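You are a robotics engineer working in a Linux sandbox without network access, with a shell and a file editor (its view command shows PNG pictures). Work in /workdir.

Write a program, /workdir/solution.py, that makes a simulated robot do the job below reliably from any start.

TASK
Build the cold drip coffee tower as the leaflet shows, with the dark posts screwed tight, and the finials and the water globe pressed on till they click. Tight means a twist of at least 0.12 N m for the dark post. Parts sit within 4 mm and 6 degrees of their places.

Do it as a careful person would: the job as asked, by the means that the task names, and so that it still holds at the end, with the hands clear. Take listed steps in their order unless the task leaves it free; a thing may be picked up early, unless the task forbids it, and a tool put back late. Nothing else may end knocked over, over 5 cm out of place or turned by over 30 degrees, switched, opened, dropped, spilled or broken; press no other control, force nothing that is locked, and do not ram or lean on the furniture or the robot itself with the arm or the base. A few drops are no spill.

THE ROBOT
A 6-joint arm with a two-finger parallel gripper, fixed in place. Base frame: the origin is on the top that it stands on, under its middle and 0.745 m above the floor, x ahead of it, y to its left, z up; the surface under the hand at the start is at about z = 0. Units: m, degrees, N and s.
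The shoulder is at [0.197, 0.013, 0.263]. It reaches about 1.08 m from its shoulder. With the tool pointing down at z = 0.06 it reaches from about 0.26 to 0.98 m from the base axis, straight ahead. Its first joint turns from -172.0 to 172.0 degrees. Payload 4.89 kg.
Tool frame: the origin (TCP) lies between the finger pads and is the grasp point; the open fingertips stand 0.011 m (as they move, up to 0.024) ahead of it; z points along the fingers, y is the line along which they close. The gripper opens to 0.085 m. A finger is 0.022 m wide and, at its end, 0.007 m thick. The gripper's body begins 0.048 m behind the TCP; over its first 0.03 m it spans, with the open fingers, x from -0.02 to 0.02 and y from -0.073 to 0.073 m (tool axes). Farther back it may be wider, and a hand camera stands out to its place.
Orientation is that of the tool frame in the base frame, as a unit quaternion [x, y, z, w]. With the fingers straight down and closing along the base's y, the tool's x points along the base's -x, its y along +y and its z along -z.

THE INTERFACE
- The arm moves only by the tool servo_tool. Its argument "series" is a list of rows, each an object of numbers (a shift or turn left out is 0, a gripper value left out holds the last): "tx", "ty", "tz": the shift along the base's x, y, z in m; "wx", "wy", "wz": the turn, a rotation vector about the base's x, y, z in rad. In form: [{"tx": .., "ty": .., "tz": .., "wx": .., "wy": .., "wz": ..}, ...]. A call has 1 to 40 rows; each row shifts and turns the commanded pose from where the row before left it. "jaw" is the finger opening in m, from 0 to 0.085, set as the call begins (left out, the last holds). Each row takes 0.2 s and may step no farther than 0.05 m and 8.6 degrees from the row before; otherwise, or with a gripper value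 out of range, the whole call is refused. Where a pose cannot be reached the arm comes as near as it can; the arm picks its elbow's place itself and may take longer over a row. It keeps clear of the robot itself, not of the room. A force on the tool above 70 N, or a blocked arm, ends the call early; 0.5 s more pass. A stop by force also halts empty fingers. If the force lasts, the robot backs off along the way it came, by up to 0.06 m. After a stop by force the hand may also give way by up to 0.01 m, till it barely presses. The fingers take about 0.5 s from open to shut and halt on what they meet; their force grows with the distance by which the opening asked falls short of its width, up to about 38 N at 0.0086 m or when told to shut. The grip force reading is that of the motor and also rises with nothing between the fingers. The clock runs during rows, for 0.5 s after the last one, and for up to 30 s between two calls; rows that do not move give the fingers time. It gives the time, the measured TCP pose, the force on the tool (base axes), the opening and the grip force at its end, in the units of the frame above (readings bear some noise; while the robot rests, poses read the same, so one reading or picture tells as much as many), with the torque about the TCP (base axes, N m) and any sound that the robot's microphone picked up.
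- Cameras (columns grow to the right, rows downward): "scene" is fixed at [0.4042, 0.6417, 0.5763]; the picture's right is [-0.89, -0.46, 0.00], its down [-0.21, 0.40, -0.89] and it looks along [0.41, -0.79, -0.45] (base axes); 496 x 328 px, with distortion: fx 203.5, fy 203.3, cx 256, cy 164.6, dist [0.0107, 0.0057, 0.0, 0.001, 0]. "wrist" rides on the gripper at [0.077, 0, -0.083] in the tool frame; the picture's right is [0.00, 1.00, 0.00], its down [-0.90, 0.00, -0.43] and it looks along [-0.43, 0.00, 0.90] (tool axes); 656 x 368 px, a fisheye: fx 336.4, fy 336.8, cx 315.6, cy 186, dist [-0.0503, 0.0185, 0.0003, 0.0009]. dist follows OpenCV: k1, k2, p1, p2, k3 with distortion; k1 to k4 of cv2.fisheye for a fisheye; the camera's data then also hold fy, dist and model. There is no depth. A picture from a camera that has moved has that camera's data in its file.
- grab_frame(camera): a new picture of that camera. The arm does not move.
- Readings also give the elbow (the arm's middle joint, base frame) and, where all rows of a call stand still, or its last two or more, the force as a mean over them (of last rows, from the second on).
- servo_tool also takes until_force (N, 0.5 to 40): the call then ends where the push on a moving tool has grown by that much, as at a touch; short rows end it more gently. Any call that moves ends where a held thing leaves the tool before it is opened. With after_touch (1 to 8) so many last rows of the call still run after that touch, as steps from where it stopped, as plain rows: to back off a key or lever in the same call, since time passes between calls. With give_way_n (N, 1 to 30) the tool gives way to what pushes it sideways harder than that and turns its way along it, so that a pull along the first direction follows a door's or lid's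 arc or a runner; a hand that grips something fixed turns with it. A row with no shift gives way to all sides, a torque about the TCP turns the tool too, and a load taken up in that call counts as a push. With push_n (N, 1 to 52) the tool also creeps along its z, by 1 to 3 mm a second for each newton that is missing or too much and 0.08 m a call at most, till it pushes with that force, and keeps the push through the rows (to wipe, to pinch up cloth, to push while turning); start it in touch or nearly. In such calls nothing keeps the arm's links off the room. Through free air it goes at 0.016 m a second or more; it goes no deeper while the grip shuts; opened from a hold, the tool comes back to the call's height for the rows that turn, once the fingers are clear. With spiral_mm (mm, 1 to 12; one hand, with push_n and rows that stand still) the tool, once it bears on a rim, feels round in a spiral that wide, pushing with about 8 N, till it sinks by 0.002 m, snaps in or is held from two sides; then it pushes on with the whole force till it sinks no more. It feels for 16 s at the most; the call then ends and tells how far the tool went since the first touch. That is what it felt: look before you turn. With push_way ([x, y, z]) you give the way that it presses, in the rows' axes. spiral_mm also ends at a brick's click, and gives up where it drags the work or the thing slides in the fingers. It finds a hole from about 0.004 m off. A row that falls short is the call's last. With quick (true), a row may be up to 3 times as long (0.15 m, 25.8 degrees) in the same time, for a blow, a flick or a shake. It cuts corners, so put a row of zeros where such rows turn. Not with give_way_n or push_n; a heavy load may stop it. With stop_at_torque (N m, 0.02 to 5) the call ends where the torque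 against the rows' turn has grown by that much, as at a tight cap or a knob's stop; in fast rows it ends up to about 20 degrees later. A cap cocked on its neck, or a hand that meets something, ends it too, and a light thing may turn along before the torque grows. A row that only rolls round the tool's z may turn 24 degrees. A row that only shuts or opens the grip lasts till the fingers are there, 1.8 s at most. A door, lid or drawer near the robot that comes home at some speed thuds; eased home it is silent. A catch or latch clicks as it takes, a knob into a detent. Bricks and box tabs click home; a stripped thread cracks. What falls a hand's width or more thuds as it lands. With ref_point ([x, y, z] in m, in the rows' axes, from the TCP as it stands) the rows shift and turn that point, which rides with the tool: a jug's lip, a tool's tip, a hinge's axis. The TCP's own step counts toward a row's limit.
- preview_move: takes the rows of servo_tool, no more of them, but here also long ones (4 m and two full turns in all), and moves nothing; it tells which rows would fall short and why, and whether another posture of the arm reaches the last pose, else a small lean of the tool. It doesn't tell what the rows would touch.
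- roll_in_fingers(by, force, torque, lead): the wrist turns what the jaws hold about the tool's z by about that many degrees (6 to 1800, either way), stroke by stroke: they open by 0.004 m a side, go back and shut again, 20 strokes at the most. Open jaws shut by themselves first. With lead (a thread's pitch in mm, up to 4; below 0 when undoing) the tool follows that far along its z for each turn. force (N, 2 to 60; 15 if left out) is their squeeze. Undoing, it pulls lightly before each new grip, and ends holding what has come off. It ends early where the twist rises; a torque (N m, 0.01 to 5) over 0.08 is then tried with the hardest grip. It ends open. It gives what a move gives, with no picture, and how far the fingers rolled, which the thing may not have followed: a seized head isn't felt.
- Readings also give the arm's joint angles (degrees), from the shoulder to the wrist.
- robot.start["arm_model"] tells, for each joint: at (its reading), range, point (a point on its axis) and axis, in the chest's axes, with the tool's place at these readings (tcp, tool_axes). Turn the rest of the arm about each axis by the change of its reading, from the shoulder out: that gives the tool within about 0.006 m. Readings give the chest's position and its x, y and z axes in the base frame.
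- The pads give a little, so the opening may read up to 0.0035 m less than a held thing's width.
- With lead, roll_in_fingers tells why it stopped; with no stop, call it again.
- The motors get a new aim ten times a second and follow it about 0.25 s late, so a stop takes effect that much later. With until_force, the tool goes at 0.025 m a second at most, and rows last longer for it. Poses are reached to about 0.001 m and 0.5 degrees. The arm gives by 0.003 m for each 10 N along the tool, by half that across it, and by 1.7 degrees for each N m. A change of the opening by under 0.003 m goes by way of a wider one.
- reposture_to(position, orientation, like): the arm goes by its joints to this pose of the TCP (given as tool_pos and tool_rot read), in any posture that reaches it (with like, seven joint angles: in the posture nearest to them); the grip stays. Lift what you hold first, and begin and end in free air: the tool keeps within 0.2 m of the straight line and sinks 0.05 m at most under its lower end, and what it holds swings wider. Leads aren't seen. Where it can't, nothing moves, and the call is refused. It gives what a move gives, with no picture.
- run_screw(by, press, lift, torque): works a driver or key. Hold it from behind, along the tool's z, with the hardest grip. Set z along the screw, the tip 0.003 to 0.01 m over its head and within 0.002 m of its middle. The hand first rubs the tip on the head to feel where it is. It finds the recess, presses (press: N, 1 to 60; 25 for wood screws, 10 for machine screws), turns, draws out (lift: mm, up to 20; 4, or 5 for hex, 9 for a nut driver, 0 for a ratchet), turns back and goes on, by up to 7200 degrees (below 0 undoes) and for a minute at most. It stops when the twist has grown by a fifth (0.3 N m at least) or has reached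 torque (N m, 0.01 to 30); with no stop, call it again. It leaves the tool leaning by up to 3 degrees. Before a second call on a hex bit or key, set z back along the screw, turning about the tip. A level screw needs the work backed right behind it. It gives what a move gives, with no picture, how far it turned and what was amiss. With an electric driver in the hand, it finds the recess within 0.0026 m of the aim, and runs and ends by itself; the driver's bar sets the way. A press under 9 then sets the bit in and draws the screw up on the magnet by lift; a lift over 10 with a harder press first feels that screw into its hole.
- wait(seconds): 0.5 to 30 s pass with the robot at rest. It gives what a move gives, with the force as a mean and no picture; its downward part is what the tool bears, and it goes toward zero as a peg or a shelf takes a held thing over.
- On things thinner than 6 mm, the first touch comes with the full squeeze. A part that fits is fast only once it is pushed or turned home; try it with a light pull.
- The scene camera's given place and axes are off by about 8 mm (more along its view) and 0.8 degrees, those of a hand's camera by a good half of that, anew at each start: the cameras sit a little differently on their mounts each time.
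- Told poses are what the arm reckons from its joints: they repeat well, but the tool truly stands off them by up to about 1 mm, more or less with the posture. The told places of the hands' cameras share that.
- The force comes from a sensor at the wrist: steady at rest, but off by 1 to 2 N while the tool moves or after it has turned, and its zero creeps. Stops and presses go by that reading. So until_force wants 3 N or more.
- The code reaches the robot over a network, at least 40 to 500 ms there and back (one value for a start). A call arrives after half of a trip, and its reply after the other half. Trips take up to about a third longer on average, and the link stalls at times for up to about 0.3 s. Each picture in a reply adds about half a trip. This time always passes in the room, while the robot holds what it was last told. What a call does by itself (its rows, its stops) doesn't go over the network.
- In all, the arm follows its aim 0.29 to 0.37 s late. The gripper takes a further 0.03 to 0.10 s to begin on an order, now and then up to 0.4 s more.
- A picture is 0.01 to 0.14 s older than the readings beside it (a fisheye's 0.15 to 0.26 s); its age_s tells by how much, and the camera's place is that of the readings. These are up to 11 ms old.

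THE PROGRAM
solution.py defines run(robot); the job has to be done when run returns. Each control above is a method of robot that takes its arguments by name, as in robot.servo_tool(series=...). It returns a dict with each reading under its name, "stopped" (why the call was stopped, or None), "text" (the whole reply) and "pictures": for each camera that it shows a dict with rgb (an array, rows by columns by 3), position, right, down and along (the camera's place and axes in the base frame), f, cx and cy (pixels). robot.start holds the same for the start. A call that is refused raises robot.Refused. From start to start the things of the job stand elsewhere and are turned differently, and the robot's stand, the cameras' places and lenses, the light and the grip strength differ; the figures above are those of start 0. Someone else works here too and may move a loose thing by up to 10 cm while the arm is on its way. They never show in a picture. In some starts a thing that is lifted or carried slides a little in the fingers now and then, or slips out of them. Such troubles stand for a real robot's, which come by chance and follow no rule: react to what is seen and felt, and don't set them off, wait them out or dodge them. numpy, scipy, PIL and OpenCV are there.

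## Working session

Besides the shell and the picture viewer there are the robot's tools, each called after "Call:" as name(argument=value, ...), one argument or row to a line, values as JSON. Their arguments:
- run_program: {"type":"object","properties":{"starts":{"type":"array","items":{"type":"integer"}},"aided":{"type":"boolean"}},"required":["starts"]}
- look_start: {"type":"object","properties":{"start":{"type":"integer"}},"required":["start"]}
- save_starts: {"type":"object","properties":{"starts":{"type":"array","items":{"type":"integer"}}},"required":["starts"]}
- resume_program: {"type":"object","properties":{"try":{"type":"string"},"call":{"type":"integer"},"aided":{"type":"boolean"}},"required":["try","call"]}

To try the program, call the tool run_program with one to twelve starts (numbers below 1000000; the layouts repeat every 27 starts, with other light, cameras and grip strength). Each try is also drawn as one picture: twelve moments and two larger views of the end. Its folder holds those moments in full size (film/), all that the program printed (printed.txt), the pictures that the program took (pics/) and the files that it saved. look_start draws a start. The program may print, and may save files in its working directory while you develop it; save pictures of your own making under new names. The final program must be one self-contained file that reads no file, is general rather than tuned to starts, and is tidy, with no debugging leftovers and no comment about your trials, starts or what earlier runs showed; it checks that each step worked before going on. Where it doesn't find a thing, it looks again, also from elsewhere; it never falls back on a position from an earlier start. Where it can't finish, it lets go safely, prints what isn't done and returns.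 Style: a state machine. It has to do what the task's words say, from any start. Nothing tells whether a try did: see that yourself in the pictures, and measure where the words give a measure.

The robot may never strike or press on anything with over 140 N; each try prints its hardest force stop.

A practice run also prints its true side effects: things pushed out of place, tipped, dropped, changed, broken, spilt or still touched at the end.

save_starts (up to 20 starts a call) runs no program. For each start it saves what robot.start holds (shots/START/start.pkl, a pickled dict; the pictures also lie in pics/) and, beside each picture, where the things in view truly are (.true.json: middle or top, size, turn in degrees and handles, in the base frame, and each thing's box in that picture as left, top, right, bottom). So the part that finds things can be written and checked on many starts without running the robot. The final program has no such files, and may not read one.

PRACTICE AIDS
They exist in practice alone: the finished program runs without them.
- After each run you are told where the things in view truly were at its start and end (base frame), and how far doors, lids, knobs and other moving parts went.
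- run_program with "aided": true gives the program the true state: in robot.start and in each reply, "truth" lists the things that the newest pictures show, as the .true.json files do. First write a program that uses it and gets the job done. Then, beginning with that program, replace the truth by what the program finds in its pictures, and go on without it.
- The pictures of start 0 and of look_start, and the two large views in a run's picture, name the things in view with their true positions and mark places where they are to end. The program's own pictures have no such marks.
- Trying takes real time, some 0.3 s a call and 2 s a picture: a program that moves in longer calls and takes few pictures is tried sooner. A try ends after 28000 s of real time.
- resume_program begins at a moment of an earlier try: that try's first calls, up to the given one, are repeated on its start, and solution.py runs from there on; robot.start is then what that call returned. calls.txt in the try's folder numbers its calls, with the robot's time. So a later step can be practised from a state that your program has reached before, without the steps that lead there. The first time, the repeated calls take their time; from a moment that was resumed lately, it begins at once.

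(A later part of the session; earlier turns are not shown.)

```bash
cd /workdir; cat src/d_planning.py | tail -n +361
```

```text
    def seat(self, step):
        kind, pose = STEPS[step]
        return Thing(kind, self.base.pose @ pose)

    def tower(self, steps=None):
        if self.base is None:
            return []
        built = [self.seat(step) for step in range(self.done if steps is None else steps)]
        built = [thing.at(thing.pose.shifted(-THREAD_DEPTH * UP)) if thing.kind == 'dark post' else thing
                 for thing in built]
        return [self.base, Thing('studs', self.base.pose), *built]

    def things(self, but=None):
        return [thing for thing in self.tower() + self.loose + self.others if thing is not but]

    def things_at(self, step, but):
        """The things that will be about when that step is due."""
        later = {kind for kind, _ in STEPS[step:]}
        return (self.tower(step) + self.others
                + [thing for thing in self.loose if thing.kind in later and thing is not but])

    def follow_tower(self, views, spread=2):
        """Corrects the base's pose by the tower's solid parts; returns whether they showed there."""
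        tower = self.tower()
        found = fit([thing for thing in tower if not thing.shape.clear], views,
                    freedoms(x=spread, y=spread, rz=spread), tower + self.loose, self.base.pose.p)
        if found.score > 0.35:
            self.base.pose = found.motion @ self.base.pose
        return found.score > 0.35

    def find_seat(self, view, held):
        """The pose of the seat that is due, by the parts it lies on; None if the tower isn't there."""
        self.loose.append(held)
        shown = self.follow_tower([view])
        self.loose.remove(held)
        seat, things = self.seat(self.done), self.tower() + [held]
        mates = [thing for thing in things if thing.kind == PARTS[seat.kind].mate]
        mates = [mate for mate in mates if mate.distance(seat.pose.p) < 0.003] or mates
        twists = freedoms(x=0.7, y=0.7, **({'rz': 0.7} if len(mates) > 1 or mates[0].shape.symmetry else {}))
        return fit(mates, [view], twists, things, seat.pose.p).motion @ seat.pose if shown else None

    def find_tower(self, chart):
        """Looks for the tower all over the table, at every turn; returns whether it showed."""
        base = max(chart.upright('base', 1, []), key=lambda thing: thing.score, default=None)
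        if base is None or base.score < 0.55:
            return False
        trials = []
        for yaw in range(0, 360 if self.done else 120, 8):
            self.base = base.at(standing(base.pose.p, yaw))
            tower = self.tower()
            marks = [thing for thing in tower if thing.kind in ('studs', 'dark post', 'pale post', 'finial')]
            found = fit(marks, chart.views, freedoms(x=0.5, y=0.5, rz=2), tower, base.pose.p)
            trials.append((found.score, found.motion @ self.base.pose))
        score, self.base.pose = max(trials, key=lambda trial: trial[0])
        return score > 0.3

    def follow_rack(self):
        """Corrects the rack's place by the posts on its pegs, which show better than its edges."""
        for rack in [thing for thing in self.others if thing.kind == 'rack']:
            offsets = [post.pose.p - peg for post in self.loose for peg in pegs_of(rack)
                       if np.linalg.norm(post.pose.p - peg) < 0.008]
            if len(offsets) > 2:
                rack.pose = rack.pose.shifted(np.median(offsets, axis=0) * [1, 1, 0])

    def gone(self, view, held=()):
        """The loose parts that should show well in a view but don't."""
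        things = self.things() + list(held)
        ways = [(thing, view.camera.p - thing.middle) for thing in self.loose]
        near = [thing for thing, way in ways if np.linalg.norm(way) < min(0.45, 2 * way[2])]
        fits = [(thing, locate(thing, [view], things, 2)) for thing in near]
        return [thing for thing, found in fits if found.score < self.ABSENT
                and found.points > 0.6 * len(thing.shape.contour(thing.pose.local(view.camera.p))[0])]

    def top_shows(self, views):
        """Whether the part that was mounted last is seen in its seat."""
        tower = self.tower()
        solid = [thing for thing in tower if not thing.shape.clear]
        found = fit(tower[-1:], views, freedoms(x=1, y=1, z=1), solid)
        return found.score > self.ABSENT

    def review(self, views):
        """Follows what still shows, and makes the other parts unsure; returns whether the tower was found."""
        if not self.follow_tower(views, 3) and not self.find_tower(Chart(views)):
            return False
        for thing in self.loose:
            again = locate(thing, views, self.things(), 2)
            if again.score > self.ABSENT + 0.08 or not again.points:
                thing.pose = again.motion @ thing.pose
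            else:
                self.unsure.append(thing)
        self.unsure = [thing for thing in self.loose if thing in self.unsure]
        return True

    def missing(self, load):
        """The kinds of the things that are still needed, but aren't known."""
        kinds = [kind for kind, _ in STEPS[self.done:]] + ['rack']
        for thing in self.loose + self.others + [load] * bool(load):
            if thing.kind in kinds:
                kinds.remove(thing.kind)
        return kinds

    def search(self, views, doubted, load, site):
        """Looks for the doubted parts anew, for all that is missing, and for whatever else is about.

        With the site of a mishap, parts may also have tumbled, and those found anew count as unsure.
        As a load may hide a doubted part, none is given up while there is one.
        """
        chart = Chart(views)
        self.loose = [thing for thing in self.loose if thing not in doubted]
        self.others = [thing for thing in self.others if thing is not self.clutter]
        wanted = self.missing(load) + ['block'] * all(thing.kind != 'block' for thing in self.others)
        large = [kind for kind in wanted if SHAPES[kind].symmetry or kind == 'block']
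        for kinds in (large, [kind for kind in wanted if kind not in large]):
            for thing in chart.choose(kinds, self.things(), doubted, site, self.first_clutter):
                (self.loose if thing.kind in PARTS else self.others).append(thing)
                self.unsure += [thing] * (site is not None and thing.kind in MARKS)
        for thing in doubted if load else ():
            self.loose += [thing] * (thing.kind in self.missing(load))
        self.unsure = [thing for thing in self.loose if thing in self.unsure]
        self.follow_rack()
        self.ground, self.clutter = chart.ground(self.things())
        self.others.append(self.clutter)
        if site is None:
            self.first_clutter = self.clutter

    def close_up_poses(self, site, body, lowest):
        """Up to four poses, far apart, from which the camera has a clear view of a site."""
        axes = [attitude(yaw, tilt) for yaw in range(0, 360, 30) for tilt in (-15, 0, 12)]
        poses = [Pose(site - R @ CAMERA_MOUNT((0, 0, back)), R) for R in axes for back in (0.24, 0.31)]
        eyes = np.array([pose(CAMERA_MOUNT.p) for pose in poses])
        sights = site + (eyes - site)[:, None] * np.linspace(0.2, 1, 30)[:, None]
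        hidden = support(sights, self.tower() + [self.leaflet]).min(1) < 0.01
        merits = np.where(body.clearance(poses, floor=lowest) > 0.015, -0.1 * hidden, -np.inf)
        merits -= np.linalg.norm(eyes - site, axis=1)
        apart, chosen = np.full(len(poses), 0.15), []
        while len(chosen) < 4 and np.isfinite(merits.max()):
            best = np.argmax(merits + 2 * apart)
            chosen.append(poses[best])
            apart = np.minimum(apart, np.linalg.norm(eyes - eyes[best], axis=1))
            merits[apart < 0.04] = -np.inf
        return sorted(chosen, key=lambda pose: wrap(pose.yaw - heading(pose.p - SHOULDER)))

    def pick_stand(self, thing, grasp, things):
        body = Body(things, self.snags, grasp.opening)
        return best_stand(thing, grasp, body, hover_height(thing.kind), things if grasp.presses else ())

    def seat_stand(self, step, grasp, things):
        seat = self.seat(step)
        part = PARTS[seat.kind]
        mates = [thing for thing in things if thing.distance(thing_balls(seat)[:, :3]).min() < 0.006]
        rise = max(part.entry * MM + self.LOOK_GAP, hover_height(seat.kind))
        return best_stand(seat, grasp, Body(things, self.snags, grasp.width + 0.012), rise, mates)

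    def mounting(self, thing, step, things):
        """The best way to take a part from where it is to its seat, or None."""
        best = None
        for grasp in grasps(thing, 'mount'):
            if best and best.merit > 2 - grasp.cost:
                break
            pick = self.pick_stand(thing, grasp, things)
            place = pick and self.seat_stand(step, grasp, things)
            if place and (best is None or pick.merit + place.merit - grasp.cost > best.merit):
                best = Transfer(thing, grasp, pick.merit + place.merit - grasp.cost)
        return best

    def free_spots(self, thing, lying=False):
        """Poses on the table where a part would have room, upright or on its side, the handiest first."""
        cells = np.array(list(itertools.product(np.arange(0.24, 0.9, 0.015), np.arange(-0.5, 0.45, 0.015), [0])))
        cells = cells[(np.abs(np.linalg.norm(cells - PEDESTAL.pose.p, axis=1) - 0.6) < 0.26)
                      & (Chart.at(self.ground, cells) > 0.025)]
        lean = lying * (PARTS[thing.kind].rests or (thing.pose.lean if thing.lying else 90))
        balls = np.array([(x, y, z, radius) for x, y, radius, bottom, top in thing.shape.hull
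                          for z in np.linspace(bottom, top, 3 if lying else 1)])
        spots = []
        for yaw in range(0, 360, 45) if lying else range(0, thing.shape.symmetry or 1, 20):
            rest = leaning((0, 0, 0), yaw, lean)
            rest = rest.shifted(-lying * rest(thing.shape.edges[:, :3])[:, 2].min() * UP)
            points = cells[:, None] + rest(balls[:, :3]) * [1, 1, 0] + 0.008 * UP
            room = np.min([other.distance(points) for other in self.things(thing)], axis=0)
            room = (np.minimum(room, Chart.at(self.ground, points) + 0.01) - balls[:, 3]).min(1)
            way = np.linalg.norm(cells - thing.pose.p, axis=1) + np.linalg.norm(cells - self.base.pose.p, axis=1)
            spots += [(length - 12 * min(gap, 0.05), rest.shifted(cell))
                      for length, gap, cell in zip(way, room, cells) if gap > 0.025]
        chosen = []
        for _, pose in sorted(spots, key=lambda spot: spot[0]):
            if all(np.linalg.norm(pose.p - other.p) > 0.04 or abs(pose.yaw - other.yaw) > 25 for other in chosen):
                chosen.append(pose)
                yield pose

    def picks(self, thing, purpose, things, most=None):
        """The ways to take a part up, the best first."""
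        stands = [(self.pick_stand(thing, grasp, things), grasp) for grasp in grasps(thing, purpose)[:most]]
        ways = [Transfer(thing, grasp, stand.merit - grasp.cost) for stand, grasp in stands if stand]
        return sorted(ways, key=lambda way: -way.merit)

    def shifting(self, thing, step):
        """A way to move a part now to a spot from which it can be mounted in its turn, or None.

        A lying part is laid where it is handier if it can't be stood up at once; so is the valve,
        which hardly stands on its tip.
        """
        now, then = self.things(thing), self.things_at(step, thing)
        purposes = ['stand'] if not thing.lying else ['lay', 'stand'] if thing.kind == 'valve' else ['stand', 'lay']
        for purpose in purposes:
            picks, best = self.picks(thing, purpose, now)[:5], None
            for index, spot in enumerate(self.free_spots(thing, purpose == 'lay') if picks else ()):
                if index >= (50 if best else 250):
                    break
                there = thing.at(spot)
                puts = [(pick, self.pick_stand(there, pick.grasp, now)) for pick in picks]
                puts = [(pick.merit + put.merit, pick.grasp) for pick, put in puts if put]
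                later = puts and self.mounting(there, step, then)
                if puts and not later and purpose == 'lay' and thing.kind != 'valve':
                    later = next(iter(self.picks(there, 'stand', now, 8)), None)
                for merit, grasp in puts if later else ():
                    if best is None or merit + later.merit > best.merit + 0.15:
                        best = Transfer(thing, grasp, merit + later.merit, spot)
            if best:
                return best
        return None

    def may_slide(self, thing, *legs):
        """Whether a part stays on the table, and meets nothing, when it is shifted by these legs in turn."""
        corners = np.cumsum([0 * UP, *legs], axis=0)
        path = thing_balls(thing)[:, :3] + np.linspace(corners[:-1], corners[1:], 9).reshape(-1, 1, 3)
        gaps = np.min([other.distance(path) for other in self.things(thing)], axis=(0, 2))
        return gaps.min() > min(gaps[0] - 0.003, 0.005) and Chart.at(self.ground, path[-1]).min() > 0

    def may_stroke(self, thing, touch, stroke):
        """Whether the arm has room all along a stroke; some to spare if it presses, as it may slide off."""
        stands = (self.pick_stand(thing.at(thing.pose.shifted(share * stroke)), touch, self.things(thing))
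                  for share in (0, 1, 0.5))
        return all(stand and stand.merit > (0.25 if touch.presses else -0.1) for stand in stands)

    def nudge(self, thing, leg, from_top):
        """A way to push a lying part by a leg, or to drag or roll it from on top; None if it was tried in vain."""
        way, left = unit(leg), thing.pose.R[:, 1]
        if any(np.linalg.norm(place - thing.middle) < 0.006 and way @ went > 0.9 and pressed == from_top
               for place, went, pressed in self.nudges):
            return None
        if from_top:
            touches = top_touches(thing, 0.004 * (way @ left))
            strokes = (0.011 * way, 0.022 * way) if abs(way @ left) > 0.5 else (leg,)
            leg = np.mean(strokes, axis=0)
        else:
            touches, strokes = side_touches(thing, way), (leg + 0.008 * way,)
        touch = next((touch for touch in touches if self.may_stroke(thing, touch, strokes[-1])), None)
        return touch and Transfer(thing, touch, 0, thing.pose.shifted(leg), strokes)

    def nudging(self, thing):
        """The first leg of a way to shift a lying part along and aside, till the fingers get round it.

        A short part can also be pushed aslant. Pushing is surer than dragging.
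        """
        ways, drags = itertools.product(np.arange(-4, 5) * 0.025, np.arange(-3, 4) * 0.0165), []
        for along, aside in sorted(ways, key=lambda way: abs(way[0]) + 2 * abs(way[1]))[1:]:
            legs = [polar(thing.pose.yaw, along)] * bool(along) + [aside * thing.pose.R[:, 1]] * bool(aside)
            pushes = legs if 'post' in thing.kind else [sum(legs)]
            may_drag, may_push = self.may_slide(thing, *legs), self.may_slide(thing, *pushes)
            there = thing.at(thing.pose.shifted(sum(legs)))
            if (may_drag or may_push) and self.picks(there, 'lay', self.things(thing)):
                push = may_push and self.nudge(thing, pushes[0], False)
                if push:
                    return push
                drags += legs[:1] if may_drag else []
        return next(filter(None, (self.nudge(thing, leg, True) for leg in drags)), None)

    def drawing_near(self, thing):
        """A way to drag a plate that lies too far off for a grip toward the robot, or None."""
        way = unit((PEDESTAL.pose.p - thing.pose.p) * [1, 1, 0])
        edge = max(thing.pose(polar(CORNERS, POST_CIRCLE * MM) + thing.shape.height * UP), key=way.dot) + 0.006 * way
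        for tilt, swing, side, aside in itertools.product((36, 42, 48, 54), (0, -20, 15), (1, -1), (0, -30, 30)):
            axes = attitude(heading(-way) + swing, tilt) @ turn('z', 90 * side)
            tool = Pose(edge + axes @ (0, 0.007 * side, -fingertip_advance(0)), axes)
            stroke = polar(heading(way) + aside, 0.05)
            touch = Grasp(thing.pose.inverse() @ tool, 0.0, spare=0.0, presses=True)
            if self.may_stroke(thing, touch, stroke) and self.may_slide(thing, stroke):
                return Transfer(thing, touch, 0, thing.pose.shifted(stroke), (stroke,))
        return None

    def freeing(self, thing, last_steps):
        """A way to shift a part that can't be mounted as it is, or else a neighbour that is in its way."""
        near = sorted((other for other in self.loose if other is not thing and other.distance(thing.middle) < 0.12),
                      key=lambda other: other.distance(thing.middle))
        shift, purpose = self.shifting(thing, self.done), 'lay' if thing.lying else 'stand'
        for count in range(1, 0 if shift or self.picks(thing, purpose, self.things(thing)) else len(near) + 1):
            if self.picks(thing, purpose, [other for other in self.things(thing) if other not in near[:count]]):
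                shift = self.shifting(near[count - 1], last_steps[near[count - 1].kind])
                break
        if shift is None and 'plate' in thing.kind:
            return self.drawing_near(thing)
        return self.nudging(thing) if shift is None and thing.lying else shift

    def parking(self, held, grasp):
        """A spot where a held part can be put down, if possible one to mount it from; or None."""
        things = self.things()
        for lying in (False, True)[:1 + (held.kind in MARKS)]:
            spots = [spot for spot in itertools.islice(self.free_spots(held, lying), 30)
                     if self.pick_stand(held.at(spot), grasp, things)]
            handy = (spot for spot in spots if self.mounting(held.at(spot), self.done, things))
            if spots:
                return next(handy, spots[0])
        return None

    def next_transfer(self):
        """First fetches parts that couldn't be mounted from where they are; else sees to the step that is due."""
        last_steps = {kind: step for step, (kind, _) in enumerate(STEPS) if step >= self.done}
        due = STEPS[self.done][0]
        for thing in self.loose:
            step = last_steps[thing.kind]
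            then = [other for other in self.things_at(step, thing)
                    if other.kind != thing.kind or other not in self.loose]
            if thing.kind != due and not self.mounting(thing, step, then):
                out_of_reach = 'plate' in thing.kind and not self.picks(thing, 'stand', [])
                shift = self.drawing_near(thing) if out_of_reach else self.shifting(thing, step)
                if shift:
                    return shift
        ready = [thing for thing in self.loose if thing.kind == due]
        ways = [self.mounting(thing, self.done, self.things(thing)) for thing in ready]
        if any(ways):
            return max(filter(None, ways), key=lambda way: way.merit - np.linalg.norm(way.thing.pose.p))
        return next(filter(None, (self.freeing(thing, last_steps) for thing in ready)), None)
```

```bash
cd /workdir; ls runs | tail -30; for s in 137 145 142; do echo == $s; grep -n -B12 -A3 "met something" runs/035_start$s/log.txt | cut -c1-260; done
```

```text
030_start119
030_start120
030_start121
030_start122
030_start123
032_start112
033_start113
034_start124
034_start125
034_start126
034_start127
034_start128
034_start129
034_start130
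034_start131
034_start132
034_start133
034_start134
034_start135
035_start136
035_start137
035_start139
035_start140
035_start141
035_start142
035_start143
035_start144
035_start145
035_start146
035_start147
== 137
1-   SURVEY call 0 t 0
2-    fit v1 base x2 dof3 score 0.80 n2947 d[-0.0 -0.1 0.0] r[0.0 0.0 0.1] 
3-   found 18 of 18 [] [] mount [1.6 -0.1 0.9] [-0.5 -0.2 0.5]
4-   INSPECT call 30 t 39.8
5-== step 0 valve plate [0.986 -0.349 0.000] tilt 6 skew 0 spot [0.555 0.160 0.000] lean 0  call 30 t 39.8
6-    fit v11 valve plate x1 dof3 score 0.89 n244 d[-0.7 0.4 0.0] r[0.0 0.0 -0.2] 
7-    fit v11 valve plate x1 dof3 score 0.89 n244 d[-0.7 0.4 0.0] r[0.0 0.0 -0.2] 
8-    feel 6 from [-0.2 -0.4 38.8] to [-0.2 -0.2 5.3] F [0.0, 0.4, 0.3] w 0.0481
9:GRASP: the fingers met something on their way to the valve plate
10-   RECOVER call 38 t 73.2
11-   SURVEY call 39 t 74.8
12-    fit v12 base x2 dof3 score 0.79 n2929 d[-0.1 0.0 0.0] r[0.0 0.0 -0.2] 
== 145
1-   SURVEY call 0 t 0
2-    fit v1 base x2 dof3 score 0.78 n3088 d[0.1 -0.0 0.0] r[0.0 0.0 -0.3] 
3-   found 18 of 18 [] [] mount [-1.3 -7.0 -8.4] [-0.5 -0.2 0.5]
4-   INSPECT call 30 t 42.3
5-== step 0 valve plate [0.990 -0.308 0.000] tilt 6 skew 0 spot [0.855 -0.305 0.000] lean 0  call 30 t 42.3
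6-    fit v11 valve plate x1 dof3 score 0.90 n235 d[-0.4 -0.3 0.0] r[0.0 0.0 -0.2] 
7-    fit v11 valve plate x1 dof3 score 0.90 n235 d[-0.4 -0.3 0.0] r[0.0 0.0 -0.2] 
8-    feel 6 from [0.6 -0.2 37.7] to [0.8 -0.4 4.2] F [-0.6, 0.0, 0.7] w 0.0484
9:GRASP: the fingers met something on their way to the valve plate
10-   RECOVER call 38 t 76.3
11-   SURVEY call 39 t 77.9
12-    fit v12 base x2 dof3 score 0.78 n3088 d[0.1 0.0 0.0] r[0.0 0.0 0.2] 
== 142
148-    gripped 0.0188 27.6 load [-0.1 0.0 101.3]
149-   AIM call 285 t 757.3
150-    held v53 match 0.89 -> 0.89 [-0.0 0.0 0.0] lean 0.0 
151-    fit v53 base x10 dof3 score 0.63 n539 d[0.5 0.3 0.0] r[0.0 0.0 -0.1] 
152-    fit v53 dark post x1 dof2 score 0.00 n0 d[0.0 0.0 0.0] r[0.0 0.0 0.0] 
153-    feel 5 from [-0.1 -0.0 23.9] to [0.5 0.6 5.2] F [0.8, 0.7, -0.2] w 0.0188
154-    fit v54 base x11 dof3 score 0.69 n745 d[-0.2 -0.0 0.0] r[0.0 0.0 0.0] 
155-    fit v54 pale post x1 dof3 score 0.88 n207 d[-0.7 -0.0 0.5] r[0.0 0.0 0.0] 
156-== step 11 valve plate [0.865 -0.378 0.000] tilt -0 skew 0   call 295 t 770.0
157-    fit v55 valve plate x1 dof3 score 0.94 n395 d[0.0 0.1 0.0] r[0.0 0.0 0.0] 
158-    fit v55 valve plate x1 dof3 score 0.94 n395 d[0.0 0.1 0.0] r[0.0 0.0 0.0] 
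159-    feel 6 from [-0.2 -0.2 37.5] to [0.4 0.7 3.0] F [-0.7, 2.0, 5.2] w 0.0797
160:GRASP: the fingers met something on their way to the valve plate
161-   RECOVER call 302 t 782.0
162-   SURVEY call 303 t 783.5
163-    fit v56 base x11 dof3 score 0.71 n5333 d[0.1 0.2 0.0] r[0.0 0.0 0.1] 
```

```bash
cd /workdir; cat src/x_debug.py; cat sm.py
```

```text
# ================= development only
import pickle, time, traceback
_NAMES={'tower base':'base','coffee carafe':'carafe','wide ring plate':'ring plate','grounds glass':'glass','ceramic filter':'filter','drip dish':'dish','drip valve':'valve','globe lid':'lid','brass finial':'finial','water globe':'globe'}
_D=dict(n=0,state='',calls=0,truth=None,job=None,quiet=False,time=0)
_print=print
def print(*a):
    t=' '.join(map(str,a)); open('log.txt','a').write(t+'\n')
    if not t.startswith((' ','==')): _print(t)
def _r(a,k=1): return '['+' '.join('%.*f'%(k,x) for x in np.ravel(a))+']'
class _Robot:
    def __init__(s,r): s.r=r; s.start=r.start; s.Refused=r.Refused
    def __getattr__(s,name):
        def call(**k):
            rep=getattr(s.r,name)(**k); _D['calls']+=1
            if _D['calls']>1500: raise RuntimeError('call cap')
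            if name=='grab_frame': _D['truth']=rep.get('truth'); _D['pic']=rep['pictures'][k['camera']]
            else:
                _D['time']=rep['time']
                if rep.get('heard') or name=='roll_in_fingers' or (rep['stopped'] and 'force on the tool ch' not in rep['stopped']): print('   !',name,rep.get('heard'),rep['stopped'],rep.get('fingers rolled',''),rep['force'],rep['width'])
                _D['rep']=rep
            return rep
        return call
_look=Arm.look
def _look2(s):
    v=_look(s); _D['n']+=1; j=_D['job']; v.n=_D['n']
    pic=dict(_D['pic']); pic['rgb']=None
    pickle.dump(dict(pic=pic,width=s.width,mount=(s.correction.p,s.correction.R),tool=(v.tool.p,v.tool.R),truth=_D['truth'],state=_D['state'],done=j.world.done,calls=_D['calls'],
      things=[(t.kind,t.pose.p,t.pose.R) for t in j.world.things() if t.kind!='clutter'],load=j.load and (j.load.kind,j.load.pose.p,j.load.pose.R),
      target=j.transfer and (j.transfer.thing.kind,j.transfer.thing.pose.p,j.transfer.thing.pose.R),png=cv2.imencode('.png',v.rgb)[1]),open('v%03d.pkl'%_D['n'],'wb'))
    return v
Arm.look=_look2
_fit=fit
def fit(things,views,twists,others=(),pivot=None):
    f=_fit(things,views,twists,others,pivot)
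    if not _D['quiet'] and (_D['state'] not in ('CHART','CALIBRATE','INSPECT') or things[0].kind=='base' and len(things)>1):
        t=things[-1]; p=t.middle if pivot is None else pivot; ax=turn('z',heading(views[0].tool.R[:,1])-90)
        rv=np.degrees(Rotation.from_matrix(f.motion.R).as_rotvec())
        tr=[x for x in _D['truth'] or [] if _NAMES.get(x['name'],x['name'])==things[0].kind and 'plate' not in things[0].kind]; e=''
        if tr:
            m=f.motion(things[0].middle); d=min((m-x['centre'] for x in tr),key=np.linalg.norm)
            if np.linalg.norm(d)<.02: e='err'+_r(d*1000)
        print('    fit v%d %s x%d dof%d score %.2f n%d d%s r%s %s'%(views[0].n,things[0].kind,len(things),len(twists),f.score,f.points,_r((f.motion(p)-p)@ax*1000),_r(rv@ax),e))
    return f
_gone=World.gone
def _gone2(s,view,held=()):
    _D['quiet']=True; r=_gone(s,view,held); _D['quiet']=False; return r
World.gone=_gone2
_follow=follow_load
def follow_load(load,view,doubtful):
    _D['quiet']=True; r=_follow(load,view,doubtful); _D['quiet']=False
    a,b=(t.at(view.tool@t.pose) for t in (load,r)); e=''
    tr=[x for x in _D['truth'] or [] if _NAMES.get(x['name'],x['name'])==load.kind]
    if tr:
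        x=min(tr,key=lambda x:np.linalg.norm(b.middle-x['centre'])); e='err'+_r((b.middle-x['centre'])*1000)+' size'+_r(x['size'],3)
    d=np.linalg.norm(r.pose.p-load.pose.p)
    print('    %s v%d match %.2f -> %.2f'%('SLID' if d>1e-4 else 'held',view.n,view.match(a),view.match(b)),_r((r.pose.p-load.pose.p)*1000),'lean %.1f'%(a.pose.inverse()@b.pose).lean,e)
    return r
_feel=Arm.feel
def _feel2(s,goal,force,step=0.002):
    e0=s.pose.p-goal.p; r=_feel(s,goal,force,step); print('    feel',force,'from',_r(e0*1000),'to',_r((s.pose.p-goal.p)*1000),'F',_D['rep']['force'],'w',s.width); return r
Arm.feel=_feel2
_wipe=Arm.wipe
def _wipe2(s,stroke,force):
    p=s.pose.p; _wipe(s,stroke,force); print('    wipe',_r(stroke*1000),'went',_r((s.pose.p-p)*1000),'F',_D['rep']['force'],_D['rep']['stopped'])
Arm.wipe=_wipe2
def _dump(o):
    if isinstance(o,(list,tuple)): return [_dump(a) for a in o]
    if type(o).__name__ in('Pose','Thing','Leaflet','World','Transfer','Grasp','Stand','Clutter'): return {'#':type(o).__name__,**{k:_dump(v) for k,v in o.__dict__.items()}}
    if isinstance(o,np.ndarray) and o.size>1000: return {'#':'img','png':cv2.imencode('.png',np.uint8(np.clip(o*1000,0,255)))[1]}
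    return o
def _undump(o):
    if isinstance(o,list): return [_undump(a) for a in o]
    if isinstance(o,dict) and o.get('#')=='img': return cv2.imdecode(o['png'],0)/1000
    if isinstance(o,dict) and '#' in o:
        c=globals()[o['#']]; r=c.__new__(c); r.__dict__.update({k:_undump(v) for k,v in o.items() if k!='#'}); return r
    return o
_SNAP=None
def _snap(s,name):
    d={k:_dump(v) for k,v in s.__dict__.items() if k not in('robot','arm','views')}; d['_mounts']=s.arm.mounts[:10]
    pickle.dump((name,d,_dump(s.arm.correction),_dump(s.arm.aim),_D['calls'],_D['n']),open('s%04d_%s.pkl'%(_D['calls'],name),'wb'))
def _restore(j):
    import base64,zlib
    name,d,m,a,_D['calls'],_D['n']=pickle.loads(zlib.decompress(base64.b64decode(_SNAP)))
    j.__dict__.update({k:_undump(v) for k,v in d.items()}); j.arm.correction=_undump(m); j.arm.mounts=list(getattr(j,'_mounts',[])); j.arm.aim=_undump(a)
    w=j.world; w.__dict__.setdefault('nudges',[]); w.others=[w.clutter if t.kind=='clutter' else t for t in w.others]
    w.unsure=[t for t in w.loose if any(t.kind==u.kind and np.allclose(t.pose.p,u.pose.p) for u in w.unsure)]
    if j.transfer:
        for t in j.world.loose:
            if t.kind==j.transfer.thing.kind and np.allclose(t.pose.p,j.transfer.thing.pose.p): j.transfer.thing=t
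    real=TowerJob.survey
    def first(s): TowerJob.survey=real; return State[name]
    TowerJob.survey=first
def _wrap(name):
    f=getattr(TowerJob,name.lower())
    def g(s):
        _D['state']=name; _D['job']=s; t=s.transfer
        if name=='APPROACH': print('== step',s.world.done,t.thing.kind,_r(t.thing.pose.p,3),'tilt %.0f skew %.0f'%(np.degrees(np.arctan2(-t.grasp.hand.R[2,0],-t.grasp.hand.R[2,2])),t.grasp.skew),'spot '+_r(t.spot.p,3)+' lean %.0f'%t.spot.lean if t.spot else '','LYING %.0f'%t.thing.pose.lean if t.thing.lying else '','call',_D['calls'],'t',_D['time'])
        elif name in('SURVEY','RECOVER','LEAVE','AIM','INSPECT'): print('  ',name,'call',_D['calls'],'t',_D['time'])
        if name in('INSPECT','CHOOSE','AIM','SURVEY','CARRY','RECOVER','INSERT','APPROACH'): _snap(s,name)
        try: r=f(s)
        except Setback: raise
        except Exception as e:
            if 'call cap' in str(e): raise SystemExit('call cap')
            print('FAULT',traceback.format_exc()); raise
        if name=='CHART' or name=='INSPECT' and r is State.INSPECT: print('   found',len(s.world.loose),'of',len(STEPS)-s.world.done,[(t.kind,round(float(t.score),2)) for t in s.world.loose+s.world.others if getattr(t,'score',1)<.92],[(t.kind,_r(t.middle,3),round(float(t.pose.lean)),round(float(t.pose.yaw)),round(float(t.score),2)) for t in s.world.loose if t.lying or t in s.world.unsure],'mount',_r(s.arm.correction.p*1000),_r(np.mean(s.arm.mounts[:10],0)[:3]*1000))
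        if name in('PUSH','DRAG'): print('    nudged',[_r(k*1000) for k in t.strokes])
        if name=='GRASP': print('    gripped',s.arm.width,_D['rep']['finger_force'],'load',_r(s.load.pose.p*1000))
        return r
    setattr(TowerJob,name.lower(),g)
for _s in State:
    if _s is not State.DONE: _wrap(_s.name)
def run(robot):
    t=time.time()
    try:
        j=TowerJob(_Robot(robot))
        if _SNAP: _restore(j)
        j.run()
    except (Exception,SystemExit): print(traceback.format_exc())
    import resource; print('real time %.0f cpu %.0f calls %d MB %d'%(time.time()-t,time.process_time(),_D['calls'],resource.getrusage(0).ru_maxrss/1e3))
import sys,glob,re,os
for d in sorted(glob.glob('runs/%s*'%sys.argv[1]),key=lambda d:int(re.findall(r'start(\d+)',d)[0])):
    f=d+'/log.txt' if os.path.exists(d+'/log.txt') else d+'/printed.txt'
    L=open(f).read().split('\n'); print('#####',d); cur='';pecks=0;out=[];low=[]
    def flush():
        global pecks
        if pecks>1: out.append('%s:%d pecks'%(cur,pecks))
        pecks=0
    for l in L:
        if l.startswith('== step'):
            flush(); m=re.match(r'== step (\d+) ([a-z ]+) \[',l); cur=m[1]+' '+m[2]
            if 'spot' in l: out.append('shift '+m[2]+(' skew' if 'skew 0' not in l else ''))
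        elif l.startswith('    feel 5'): pecks+=1
        elif 'SLID' in l: out.append('\n  '+cur+' '+l.strip()[:120])
        elif l.startswith('   !'):
            if 'snap' in l and 'force on the tool ch' in l or 'roll_in' in l and ('None None 10' in l or 'torque asked' in l): continue
            out.append('\n  '+cur+' '+l.strip()[:130])
        elif l.startswith('   found'): out.append(l.strip()[:200].replace('np.float32',''))
        elif l and not l.startswith((' ','==')): flush(); out.append('\n  '+cur+' >> '+l[:160])
        elif l.startswith('  File') : out.append('\n'+l)
        m=re.match(r'    fit v(\d+) ([a-z ]+) x\d+ dof\d score (\S+) n(\d+)',l)
        if m and float(m[3])<.45 and int(m[4])>0 and m[2]!='studs': low.append('v%s %s %s'%(m[1],m[2],m[3]))
    print(' | '.join(out)); 
    if low: print('  low:',', '.join(dict.fromkeys(low)))
```

```bash
cd /workdir; for s in 137 145; do ls runs/035_start$s | head -5; sed -n 34,41p runs/035_start$s/calls.txt | cut -c1-400; grep -n "^==" runs/035_start$s/log.txt | head -4; sed -n 12,30p runs/035_start$s/log.txt | cut -c1-200; done
```

```text
calls.txt
film
film.png
log.txt
pics
34 68.3 s wait
35 68.4 s grab_frame
36 69.6 s servo_tool
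37 72.2 s servo_tool
38 73.2 s wait
39 74.8 s servo_tool
40 76.3 s servo_tool
41 84.3 s servo_tool
5:== step 0 valve plate [0.986 -0.349 0.000] tilt 6 skew 0 spot [0.555 0.160 0.000] lean 0  call 30 t 39.8
15:== step 0 dark post [0.769 -0.372 0.020] tilt -0 skew 0   call 55 t 97.4
30:== step 1 dark post [0.807 -0.419 0.020] tilt -0 skew 0   call 78 t 239.9
45:== step 2 dark post [0.846 -0.464 0.020] tilt 8 skew 0 spot [0.825 -0.260 0.000] lean 0  call 103 t 379.6
    fit v12 base x2 dof3 score 0.79 n2929 d[-0.1 0.0 0.0] r[0.0 0.0 -0.2] 
   found 18 of 18 [] [] mount [1.6 -0.1 0.9] [-0.5 -0.2 0.5]
   INSPECT call 55 t 97.4
== step 0 dark post [0.769 -0.372 0.020] tilt -0 skew 0   call 55 t 97.4
    fit v17 dark post x1 dof2 score 0.79 n208 d[-0.3 0.4 0.0] r[0.0 0.0 0.0] 
    fit v17 dark post x1 dof2 score 0.79 n208 d[-0.3 0.4 0.0] r[0.0 0.0 0.0] 
    feel 6 from [0.1 1.3 63.6] to [0.7 0.7 0.0] F [-0.1, 0.2, -0.5] w 0.0439
    fit v18 dark post x1 dof3 score 0.81 n147 d[-0.5 1.1 0.0] r[0.0 0.0 0.0] 
    gripped 0.0224 35.1 load [0.2 1.0 88.0]
   AIM call 67 t 122.7
    held v19 match 0.75 -> 0.75 [0.0 0.0 0.0] lean 0.0 
    fit v19 base x2 dof3 score 0.92 n495 d[-0.2 0.1 0.0] r[0.0 0.0 -0.2] 
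    fit v19 studs x1 dof3 score 0.79 n48 d[0.1 0.1 0.0] r[0.0 0.0 0.0] 
    feel 5 from [0.2 0.4 15.3] to [0.3 0.9 5.2] F [-0.5, -0.4, 0.4] w 0.0224
   ! roll_in_fingers None None 1050.0 [-2.3, 0.5, -0.1] 0.0341
   ! roll_in_fingers None the twist at the wrist rose to the torque asked for 381.0 [-0.4, -0.3, 0.1] 0.0333
    fit v20 base x3 dof3 score 0.84 n734 d[0.1 0.3 0.0] r[0.0 0.0 0.2] 
    fit v20 dark post x1 dof3 score 0.70 n208 d[-0.0 0.2 0.2] r[0.0 0.0 0.0] 
== step 1 dark post [0.807 -0.419 0.020] tilt -0 skew 0   call 78 t 239.9
calls.txt
film
film.png
log.txt
pics
34 70.9 s wait
35 71.0 s grab_frame
36 72.4 s servo_tool
37 75.2 s servo_tool
38 76.3 s wait
39 77.9 s servo_tool
40 79.5 s servo_tool
41 87.1 s servo_tool
5:== step 0 valve plate [0.990 -0.308 0.000] tilt 6 skew 0 spot [0.855 -0.305 0.000] lean 0  call 30 t 42.3
15:== step 0 dark post [0.743 -0.337 0.020] tilt -0 skew 0   call 55 t 101.0
30:== step 1 dark post [0.781 -0.384 0.020] tilt -0 skew 0   call 78 t 248.7
45:== step 2 dark post [0.818 -0.431 0.020] tilt -0 skew 0   call 101 t 391.2
    fit v12 base x2 dof3 score 0.78 n3088 d[0.1 0.0 0.0] r[0.0 0.0 0.2] 
   found 18 of 18 [] [] mount [-1.3 -7.0 -8.4] [-0.5 -0.2 0.5]
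   INSPECT call 55 t 101.0
== step 0 dark post [0.743 -0.337 0.020] tilt -0 skew 0   call 55 t 101.0
    fit v17 dark post x1 dof2 score 0.82 n210 d[-0.6 -0.1 0.0] r[0.0 0.0 0.0] 
    fit v17 dark post x1 dof2 score 0.82 n210 d[-0.6 -0.1 0.0] r[0.0 0.0 0.0] 
    feel 6 from [-0.0 0.2 64.5] to [0.2 0.4 0.6] F [0.0, -0.1, 0.2] w 0.0444
    fit v18 dark post x1 dof3 score 0.87 n141 d[-0.4 0.3 0.0] r[-0.0 0.1 0.0] 
    gripped 0.0224 29.6 load [-0.1 0.6 88.6]
   AIM call 67 t 127.2
    held v19 match 0.81 -> 0.81 [-0.0 0.0 0.0] lean 0.0 
    fit v19 base x2 dof3 score 0.90 n372 d[0.4 0.2 0.0] r[0.0 0.0 -0.2] 
    fit v19 studs x1 dof3 score 0.72 n46 d[-0.0 -0.1 0.0] r[0.0 0.0 -0.0] 
    feel 5 from [-0.1 0.0 15.4] to [-0.1 0.6 5.4] F [0.0, 0.4, 0.5] w 0.0224
   ! roll_in_fingers None None 1050.0 [-2.2, -0.6, -2.5] 0.0341
   ! roll_in_fingers None the twist at the wrist rose to the torque asked for 380.0 [0.3, 0.2, -0.1] 0.0332
    fit v20 base x3 dof3 score 0.82 n650 d[-0.9 0.1 0.0] r[0.0 0.0 -0.2] 
    fit v20 dark post x1 dof3 score 0.59 n191 d[-0.4 0.0 -0.2] r[0.0 0.0 0.0] 
== step 1 dark post [0.781 -0.384 0.020] tilt -0 skew 0   call 78 t 248.7
```

```bash
cd /workdir; for s in 137 145; do grep -n -A8 "^== step .* valve plate" runs/035_start$s/log.txt | cut -c1-200 | tail -n +10; echo; done; grep -h -A4 "^== step .* valve plate.*spot" runs/029_*/log.txt runs/030_*/log.txt runs/034_*/log.txt runs/035_*/log.txt | grep -E "^==|feel 6" | cut -c1-150
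```

```text
--
175:== step 11 valve plate [0.901 -0.372 0.000] tilt -0 skew 0   call 347 t 837.6
176-    fit v65 valve plate x1 dof3 score 0.90 n333 d[-0.9 0.5 0.0] r[0.0 0.0 -0.2] 
177-    fit v65 valve plate x1 dof3 score 0.90 n333 d[-0.9 0.5 0.0] r[0.0 0.0 -0.2] 
178-    feel 6 from [0.4 0.1 38.1] to [0.2 0.4 -0.8] F [-0.2, -0.3, -0.1] w 0.0793
179-    fit v66 valve plate x1 dof3 score 0.91 n229 d[0.1 0.8 0.0] r[0.0 0.0 0.0] 
180-    gripped 0.0681 34.7 load [-9.8 0.7 17.8]
181-   AIM call 361 t 859.1
182-    held v67 match 0.86 -> 0.86 [-0.0 0.0 0.0] lean 0.0 
183-    fit v67 base x11 dof3 score 0.82 n415 d[-0.3 -0.3 0.0] r[0.0 0.0 -0.1] 

--
164:== step 11 valve plate [0.897 -0.345 0.000] tilt -0 skew 0   call 318 t 827.6
165-    fit v61 valve plate x1 dof3 score 0.94 n395 d[-0.3 -0.5 0.0] r[0.0 0.0 -0.1] 
166-    fit v61 valve plate x1 dof3 score 0.94 n395 d[-0.3 -0.5 0.0] r[0.0 0.0 -0.1] 
167-    feel 6 from [-0.2 0.3 38.7] to [-0.3 0.2 0.0] F [-0.3, -0.3, 0.1] w 0.0792
168-    fit v62 valve plate x1 dof3 score 0.91 n314 d[0.2 -0.5 0.0] r[0.0 0.0 -0.0] 
169-    gripped 0.068 29.4 load [8.5 0.0 18.8]
170-   AIM call 332 t 851.5
171-    held v63 match 0.91 -> 0.91 [0.0 0.0 0.0] lean 0.0 
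172-    fit v63 base x11 dof3 score 0.81 n805 d[-0.1 0.4 0.0] r[0.0 0.0 0.2] 

== step 0 valve plate [0.980 -0.382 0.000] tilt -18 skew 0 spot [0.555 0.085 0.000] lean 0  call 31 t 40.4
    feel 6 from [-0.0 0.3 37.9] to [0.1 0.3 0.6] F [0.3, -0.3, 0.1] w 0.0481
== step 0 valve plate [0.903 -0.375 -0.000] tilt -0 skew 0 spot [0.450 0.130 0.000] lean 0  call 31 t 39.6
    feel 6 from [0.2 -0.2 37.9] to [0.3 -0.2 0.4] F [-0.3, -0.6, -0.1] w 0.0481
== step 0 valve plate [1.041 -0.370 0.000] tilt 18 skew 0 spot [0.570 0.160 0.000] lean 0  call 31 t 43.0
    feel 6 from [0.6 0.5 37.7] to [0.5 0.2 0.4] F [-0.4, -0.2, 0.0] w 0.0481
== step 0 valve plate [0.990 -0.391 0.000] tilt 12 skew 0 spot [0.510 -0.155 0.000] lean 0  call 31 t 40.6
    feel 6 from [0.2 0.7 37.7] to [-0.3 0.6 0.3] F [0.1, -0.2, 0.3] w 0.0479
== step 0 valve plate [0.953 -0.339 0.000] tilt -0 skew 0 spot [0.540 0.025 0.000] lean 0  call 30 t 39.3
    feel 6 from [-0.2 0.5 37.9] to [0.1 0.4 0.8] F [0.1, -0.2, -0.3] w 0.048
== step 0 valve plate [1.016 -0.413 0.000] tilt 24 skew 0 spot [0.540 0.010 0.000] lean 0  call 30 t 39.1
    feel 6 from [-0.4 0.6 38.1] to [-0.1 0.7 -0.1] F [0.5, 0.4, 0.5] w 0.048
== step 0 valve plate [1.030 -0.333 0.000] tilt -18 skew 0 spot [0.405 0.100 0.000] lean 0  call 31 t 39.0
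    feel 6 from [0.8 0.7 37.9] to [0.6 0.3 0.5] F [0.2, -0.3, 0.4] w 0.0481
== step 0 valve plate [0.989 -0.355 0.000] tilt 12 skew 0 spot [0.525 0.175 0.000] lean 0  call 31 t 42.3
    feel 6 from [0.8 0.8 38.2] to [0.8 0.8 0.1] F [0.3, -0.3, 0.3] w 0.048
== step 5 valve plate [1.048 -0.366 0.000] tilt 24 skew 0 spot [0.870 -0.275 0.000] lean 0  call 149 t 552.0
    feel 6 from [0.5 0.4 38.1] to [-0.0 0.6 -0.4] F [-0.3, 0.0, -0.1] w 0.0481
== step 0 valve plate [0.984 -0.277 0.000] tilt -0 skew 0 spot [0.480 0.100 0.000] lean 0  call 30 t 38.9
    feel 6 from [0.2 0.1 38.3] to [-0.1 0.1 0.4] F [0.1, -0.1, 0.2] w 0.0481
== step 0 valve plate [0.986 -0.349 0.000] tilt 6 skew 0 spot [0.555 0.160 0.000] lean 0  call 31 t 47.7
    feel 6 from [-0.3 -0.7 38.2] to [-0.4 -0.5 -0.5] F [-0.7, 0.1, 0.7] w 0.0481
== step 4 valve plate [1.012 -0.342 0.000] tilt 18 skew 0 spot [0.540 -0.155 0.000] lean 0  call 178 t 608.5
    feel 6 from [-0.7 -0.2 38.2] to [-0.3 -0.3 -0.1] F [0.0, -0.3, -0.7] w 0.0488
== step 0 valve plate [0.985 -0.350 0.000] tilt -24 skew 0 spot [0.690 0.025 0.000] lean 0  call 31 t 39.2
    feel 6 from [-0.1 0.1 38.0] to [-0.4 0.1 -0.8] F [-0.2, 0.1, -0.1] w 0.048
== step 0 valve plate [0.967 -0.346 0.000] tilt -0 skew 0 spot [0.585 0.145 0.000] lean 0  call 31 t 40.5
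    feel 6 from [0.3 -0.3 38.4] to [-0.1 -0.2 -0.0] F [-0.5, 0.2, 0.3] w 0.0481
== step 0 valve plate [1.044 -0.319 0.000] tilt -30 skew -12 spot [0.660 0.055 0.000] lean 0  call 31 t 48.5
    feel 6 from [0.2 -0.2 37.7] to [-0.0 -0.1 0.3] F [-0.6, 0.2, -1.0] w 0.0562
== step 0 valve plate [0.992 -0.350 0.000] tilt -12 skew 0 spot [0.390 0.130 0.000] lean 0  call 30 t 49.6
    feel 6 from [0.3 -0.1 37.5] to [0.4 0.3 -0.1] F [-0.2, -0.3, -0.4] w 0.048
== step 0 valve plate [0.990 -0.306 0.000] tilt 6 skew 0 spot [0.855 -0.305 0.000] lean 0  call 31 t 40.4
    feel 6 from [-0.2 -0.3 37.9] to [-0.1 -0.3 0.6] F [-0.7, -0.1, 0.5] w 0.0479
== step 0 valve plate [1.036 -0.357 0.000] tilt 36 skew 24 spot [0.495 0.235 0.000] lean 0  call 31 t 43.5
    feel 6 from [-0.3 -0.0 38.1] to [-0.2 -0.1 -0.3] F [-0.6, 0.2, -0.2] w 0.0652
== step 0 valve plate [0.884 -0.435 0.000] tilt -0 skew 0 spot [0.375 0.175 0.000] lean 0  call 31 t 39.8
    feel 6 from [0.7 0.6 37.8] to [1.0 0.4 0.4] F [0.6, 0.3, 0.1] w 0.0481
== step 0 valve plate [1.026 -0.369 0.000] tilt 30 skew 0 spot [0.555 0.175 0.000] lean 0  call 31 t 49.2
    feel 6 from [-0.1 -0.9 38.2] to [-0.1 -0.7 -0.5] F [-0.2, 0.0, 0.6] w 0.0479
== step 0 valve plate [1.015 -0.326 0.000] tilt 12 skew 0 spot [0.705 0.010 0.000] lean 0  call 31 t 46.5
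    feel 6 from [-0.0 -0.1 38.3] to [-0.4 -0.1 -0.3] F [-0.3, -0.2, 0.2] w 0.0481
== step 5 valve plate [0.951 -0.351 0.000] tilt -0 skew 0 spot [0.870 -0.275 0.000] lean 0  call 160 t 591.6
    feel 6 from [0.5 -0.4 38.1] to [-0.1 -0.3 -0.1] F [-0.1, 0.4, 0.6] w 0.0475
== step 0 valve plate [0.977 -0.272 0.000] tilt 6 skew 0 spot [0.855 -0.125 0.000] lean 0  call 31 t 42.4
    feel 6 from [0.0 -0.5 37.9] to [-0.2 -0.5 0.1] F [0.5, -0.1, -0.2] w 0.048
== step 0 valve plate [0.998 -0.374 0.000] tilt -18 skew 0 spot [0.435 0.160 0.000] lean 0  call 31 t 39.8
    feel 6 from [0.5 0.5 37.7] to [0.1 0.7 0.3] F [0.5, -0.4, 0.4] w 0.048
== step 0 valve plate [0.909 -0.476 0.000] tilt -6 skew 0 spot [0.450 0.190 0.000] lean 0  call 30 t 39.0
    feel 6 from [-0.0 0.1 38.3] to [0.1 -0.1 -0.1] F [-0.3, 0.2, 0.1] w 0.0481
== step 0 valve plate [0.980 -0.383 0.000] tilt -18 skew 0 spot [0.480 0.250 0.000] lean 0  call 30 t 41.5
    feel 6 from [-0.2 0.8 37.8] to [0.6 0.9 0.6] F [-0.3, -0.3, 0.0] w 0.0481
== step 0 valve plate [0.902 -0.375 0.000] tilt -0 skew 0 spot [0.870 -0.275 0.000] lean 0  call 31 t 44.2
    feel 6 from [0.5 -0.5 37.6] to [0.3 -0.5 0.3] F [0.3, 0.0, -0.2] w 0.048
== step 0 valve plate [1.041 -0.372 0.000] tilt 18 skew 0 spot [0.570 0.160 0.000] lean 0  call 31 t 42.6
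    feel 6 from [0.3 0.4 37.8] to [-0.2 0.3 -0.1] F [0.6, 0.2, 0.1] w 0.048
== step 0 valve plate [0.991 -0.391 0.000] tilt 12 skew 0 spot [0.510 -0.155 0.000] lean 0  call 31 t 47.3
    feel 6 from [-0.2 0.5 38.4] to [-0.3 0.5 -0.3] F [-0.1, -0.1, 1.1] w 0.0481
== step 0 valve plate [0.953 -0.338 0.000] tilt -0 skew 0 spot [0.540 0.010 0.000] lean 0  call 31 t 45.5
    feel 6 from [0.0 0.2 37.9] to [-0.2 0.2 0.4] F [0.0, -0.6, 0.0] w 0.0481
== step 0 valve plate [1.016 -0.413 0.000] tilt 24 skew 0 spot [0.570 0.070 0.000] lean 0  call 31 t 40.9
    feel 6 from [0.2 -0.3 37.9] to [0.1 -0.2 0.5] F [0.1, -0.2, -0.5] w 0.048
== step 0 valve plate [1.031 -0.333 0.000] tilt -18 skew 0 spot [0.405 0.100 0.000] lean 0  call 31 t 40.3
    feel 6 from [-0.2 0.2 37.7] to [0.1 -0.2 0.2] F [-0.1, -0.3, 0.0] w 0.0479
== step 0 valve plate [0.989 -0.354 0.000] tilt 12 skew 0 spot [0.570 0.175 0.000] lean 0  call 31 t 43.0
    feel 6 from [0.4 -0.4 37.6] to [0.4 -0.5 0.2] F [-0.1, -0.6, -0.2] w 0.048
== step 5 valve plate [1.046 -0.366 0.000] tilt 24 skew 0 spot [0.870 -0.260 0.000] lean 0  call 151 t 553.3
    feel 6 from [-0.1 -0.6 37.8] to [0.0 -0.2 0.4] F [0.6, -0.1, 0.4] w 0.0479
== step 0 valve plate [0.983 -0.277 0.000] tilt -0 skew 0 spot [0.480 0.100 0.000] lean 0  call 31 t 48.1
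    feel 6 from [0.1 -0.4 38.2] to [0.0 -0.3 -0.2] F [-0.3, -0.3, -0.2] w 0.0481
== step 0 valve plate [0.986 -0.349 0.000] tilt 6 skew 0 spot [0.555 0.160 0.000] lean 0  call 30 t 39.8
    feel 6 from [-0.2 -0.4 38.8] to [-0.2 -0.2 5.3] F [0.0, 0.4, 0.3] w 0.0481
== step 5 valve plate [0.990 -0.373 0.000] tilt -12 skew 0 spot [0.885 -0.230 0.000] lean 0  call 157 t 567.9
    feel 6 from [-0.1 -1.0 37.9] to [-0.3 -0.7 0.3] F [0.8, 0.3, 0.4] w 0.048
== step 0 valve plate [0.986 -0.352 0.000] tilt 24 skew 0 spot [0.690 0.025 0.000] lean 0  call 31 t 51.4
    feel 6 from [-0.3 -0.4 37.3] to [-0.7 -0.4 -0.7] F [0.4, 0.1, -0.2] w 0.0479
== step 0 valve plate [0.967 -0.347 0.000] tilt -0 skew 0 spot [0.600 0.145 0.000] lean 0  call 31 t 46.5
    feel 6 from [0.4 -0.3 38.5] to [0.3 -0.1 0.4] F [-0.3, 0.9, 0.3] w 0.0481
== step 0 valve plate [1.045 -0.320 0.000] tilt -30 skew -12 spot [0.660 0.055 0.000] lean 0  call 30 t 50.1
    feel 6 from [0.0 0.8 38.7] to [0.2 0.8 0.1] F [-0.1, -0.7, 0.3] w 0.056
== step 0 valve plate [0.991 -0.349 -0.000] tilt -12 skew 0 spot [0.390 0.130 0.000] lean 0  call 31 t 47.6
== step 0 valve plate [0.980 -0.410 0.000] tilt -12 skew 0 spot [0.420 0.160 0.000] lean 0  call 55 t 110.6
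    feel 6 from [-0.1 0.0 38.2] to [0.2 0.7 0.2] F [-0.4, 0.9, -0.8] w 0.048
== step 0 valve plate [0.990 -0.308 0.000] tilt 6 skew 0 spot [0.855 -0.305 0.000] lean 0  call 30 t 42.3
    feel 6 from [0.6 -0.2 37.7] to [0.8 -0.4 4.2] F [-0.6, 0.0, 0.7] w 0.0484
== step 0 valve plate [1.037 -0.356 0.000] tilt 36 skew 24 spot [0.390 0.145 0.000] lean 0  call 30 t 49.7
    feel 6 from [0.7 0.1 38.0] to [1.0 0.3 -0.3] F [-0.1, 0.0, 0.2] w 0.0652
== step 0 valve plate [0.887 -0.434 0.000] tilt -0 skew 0 spot [0.375 0.175 0.000] lean 0  call 31 t 42.7
    feel 6 from [0.2 0.3 38.0] to [0.4 -0.0 0.6] F [0.1, 0.0, 0.1] w 0.048
```

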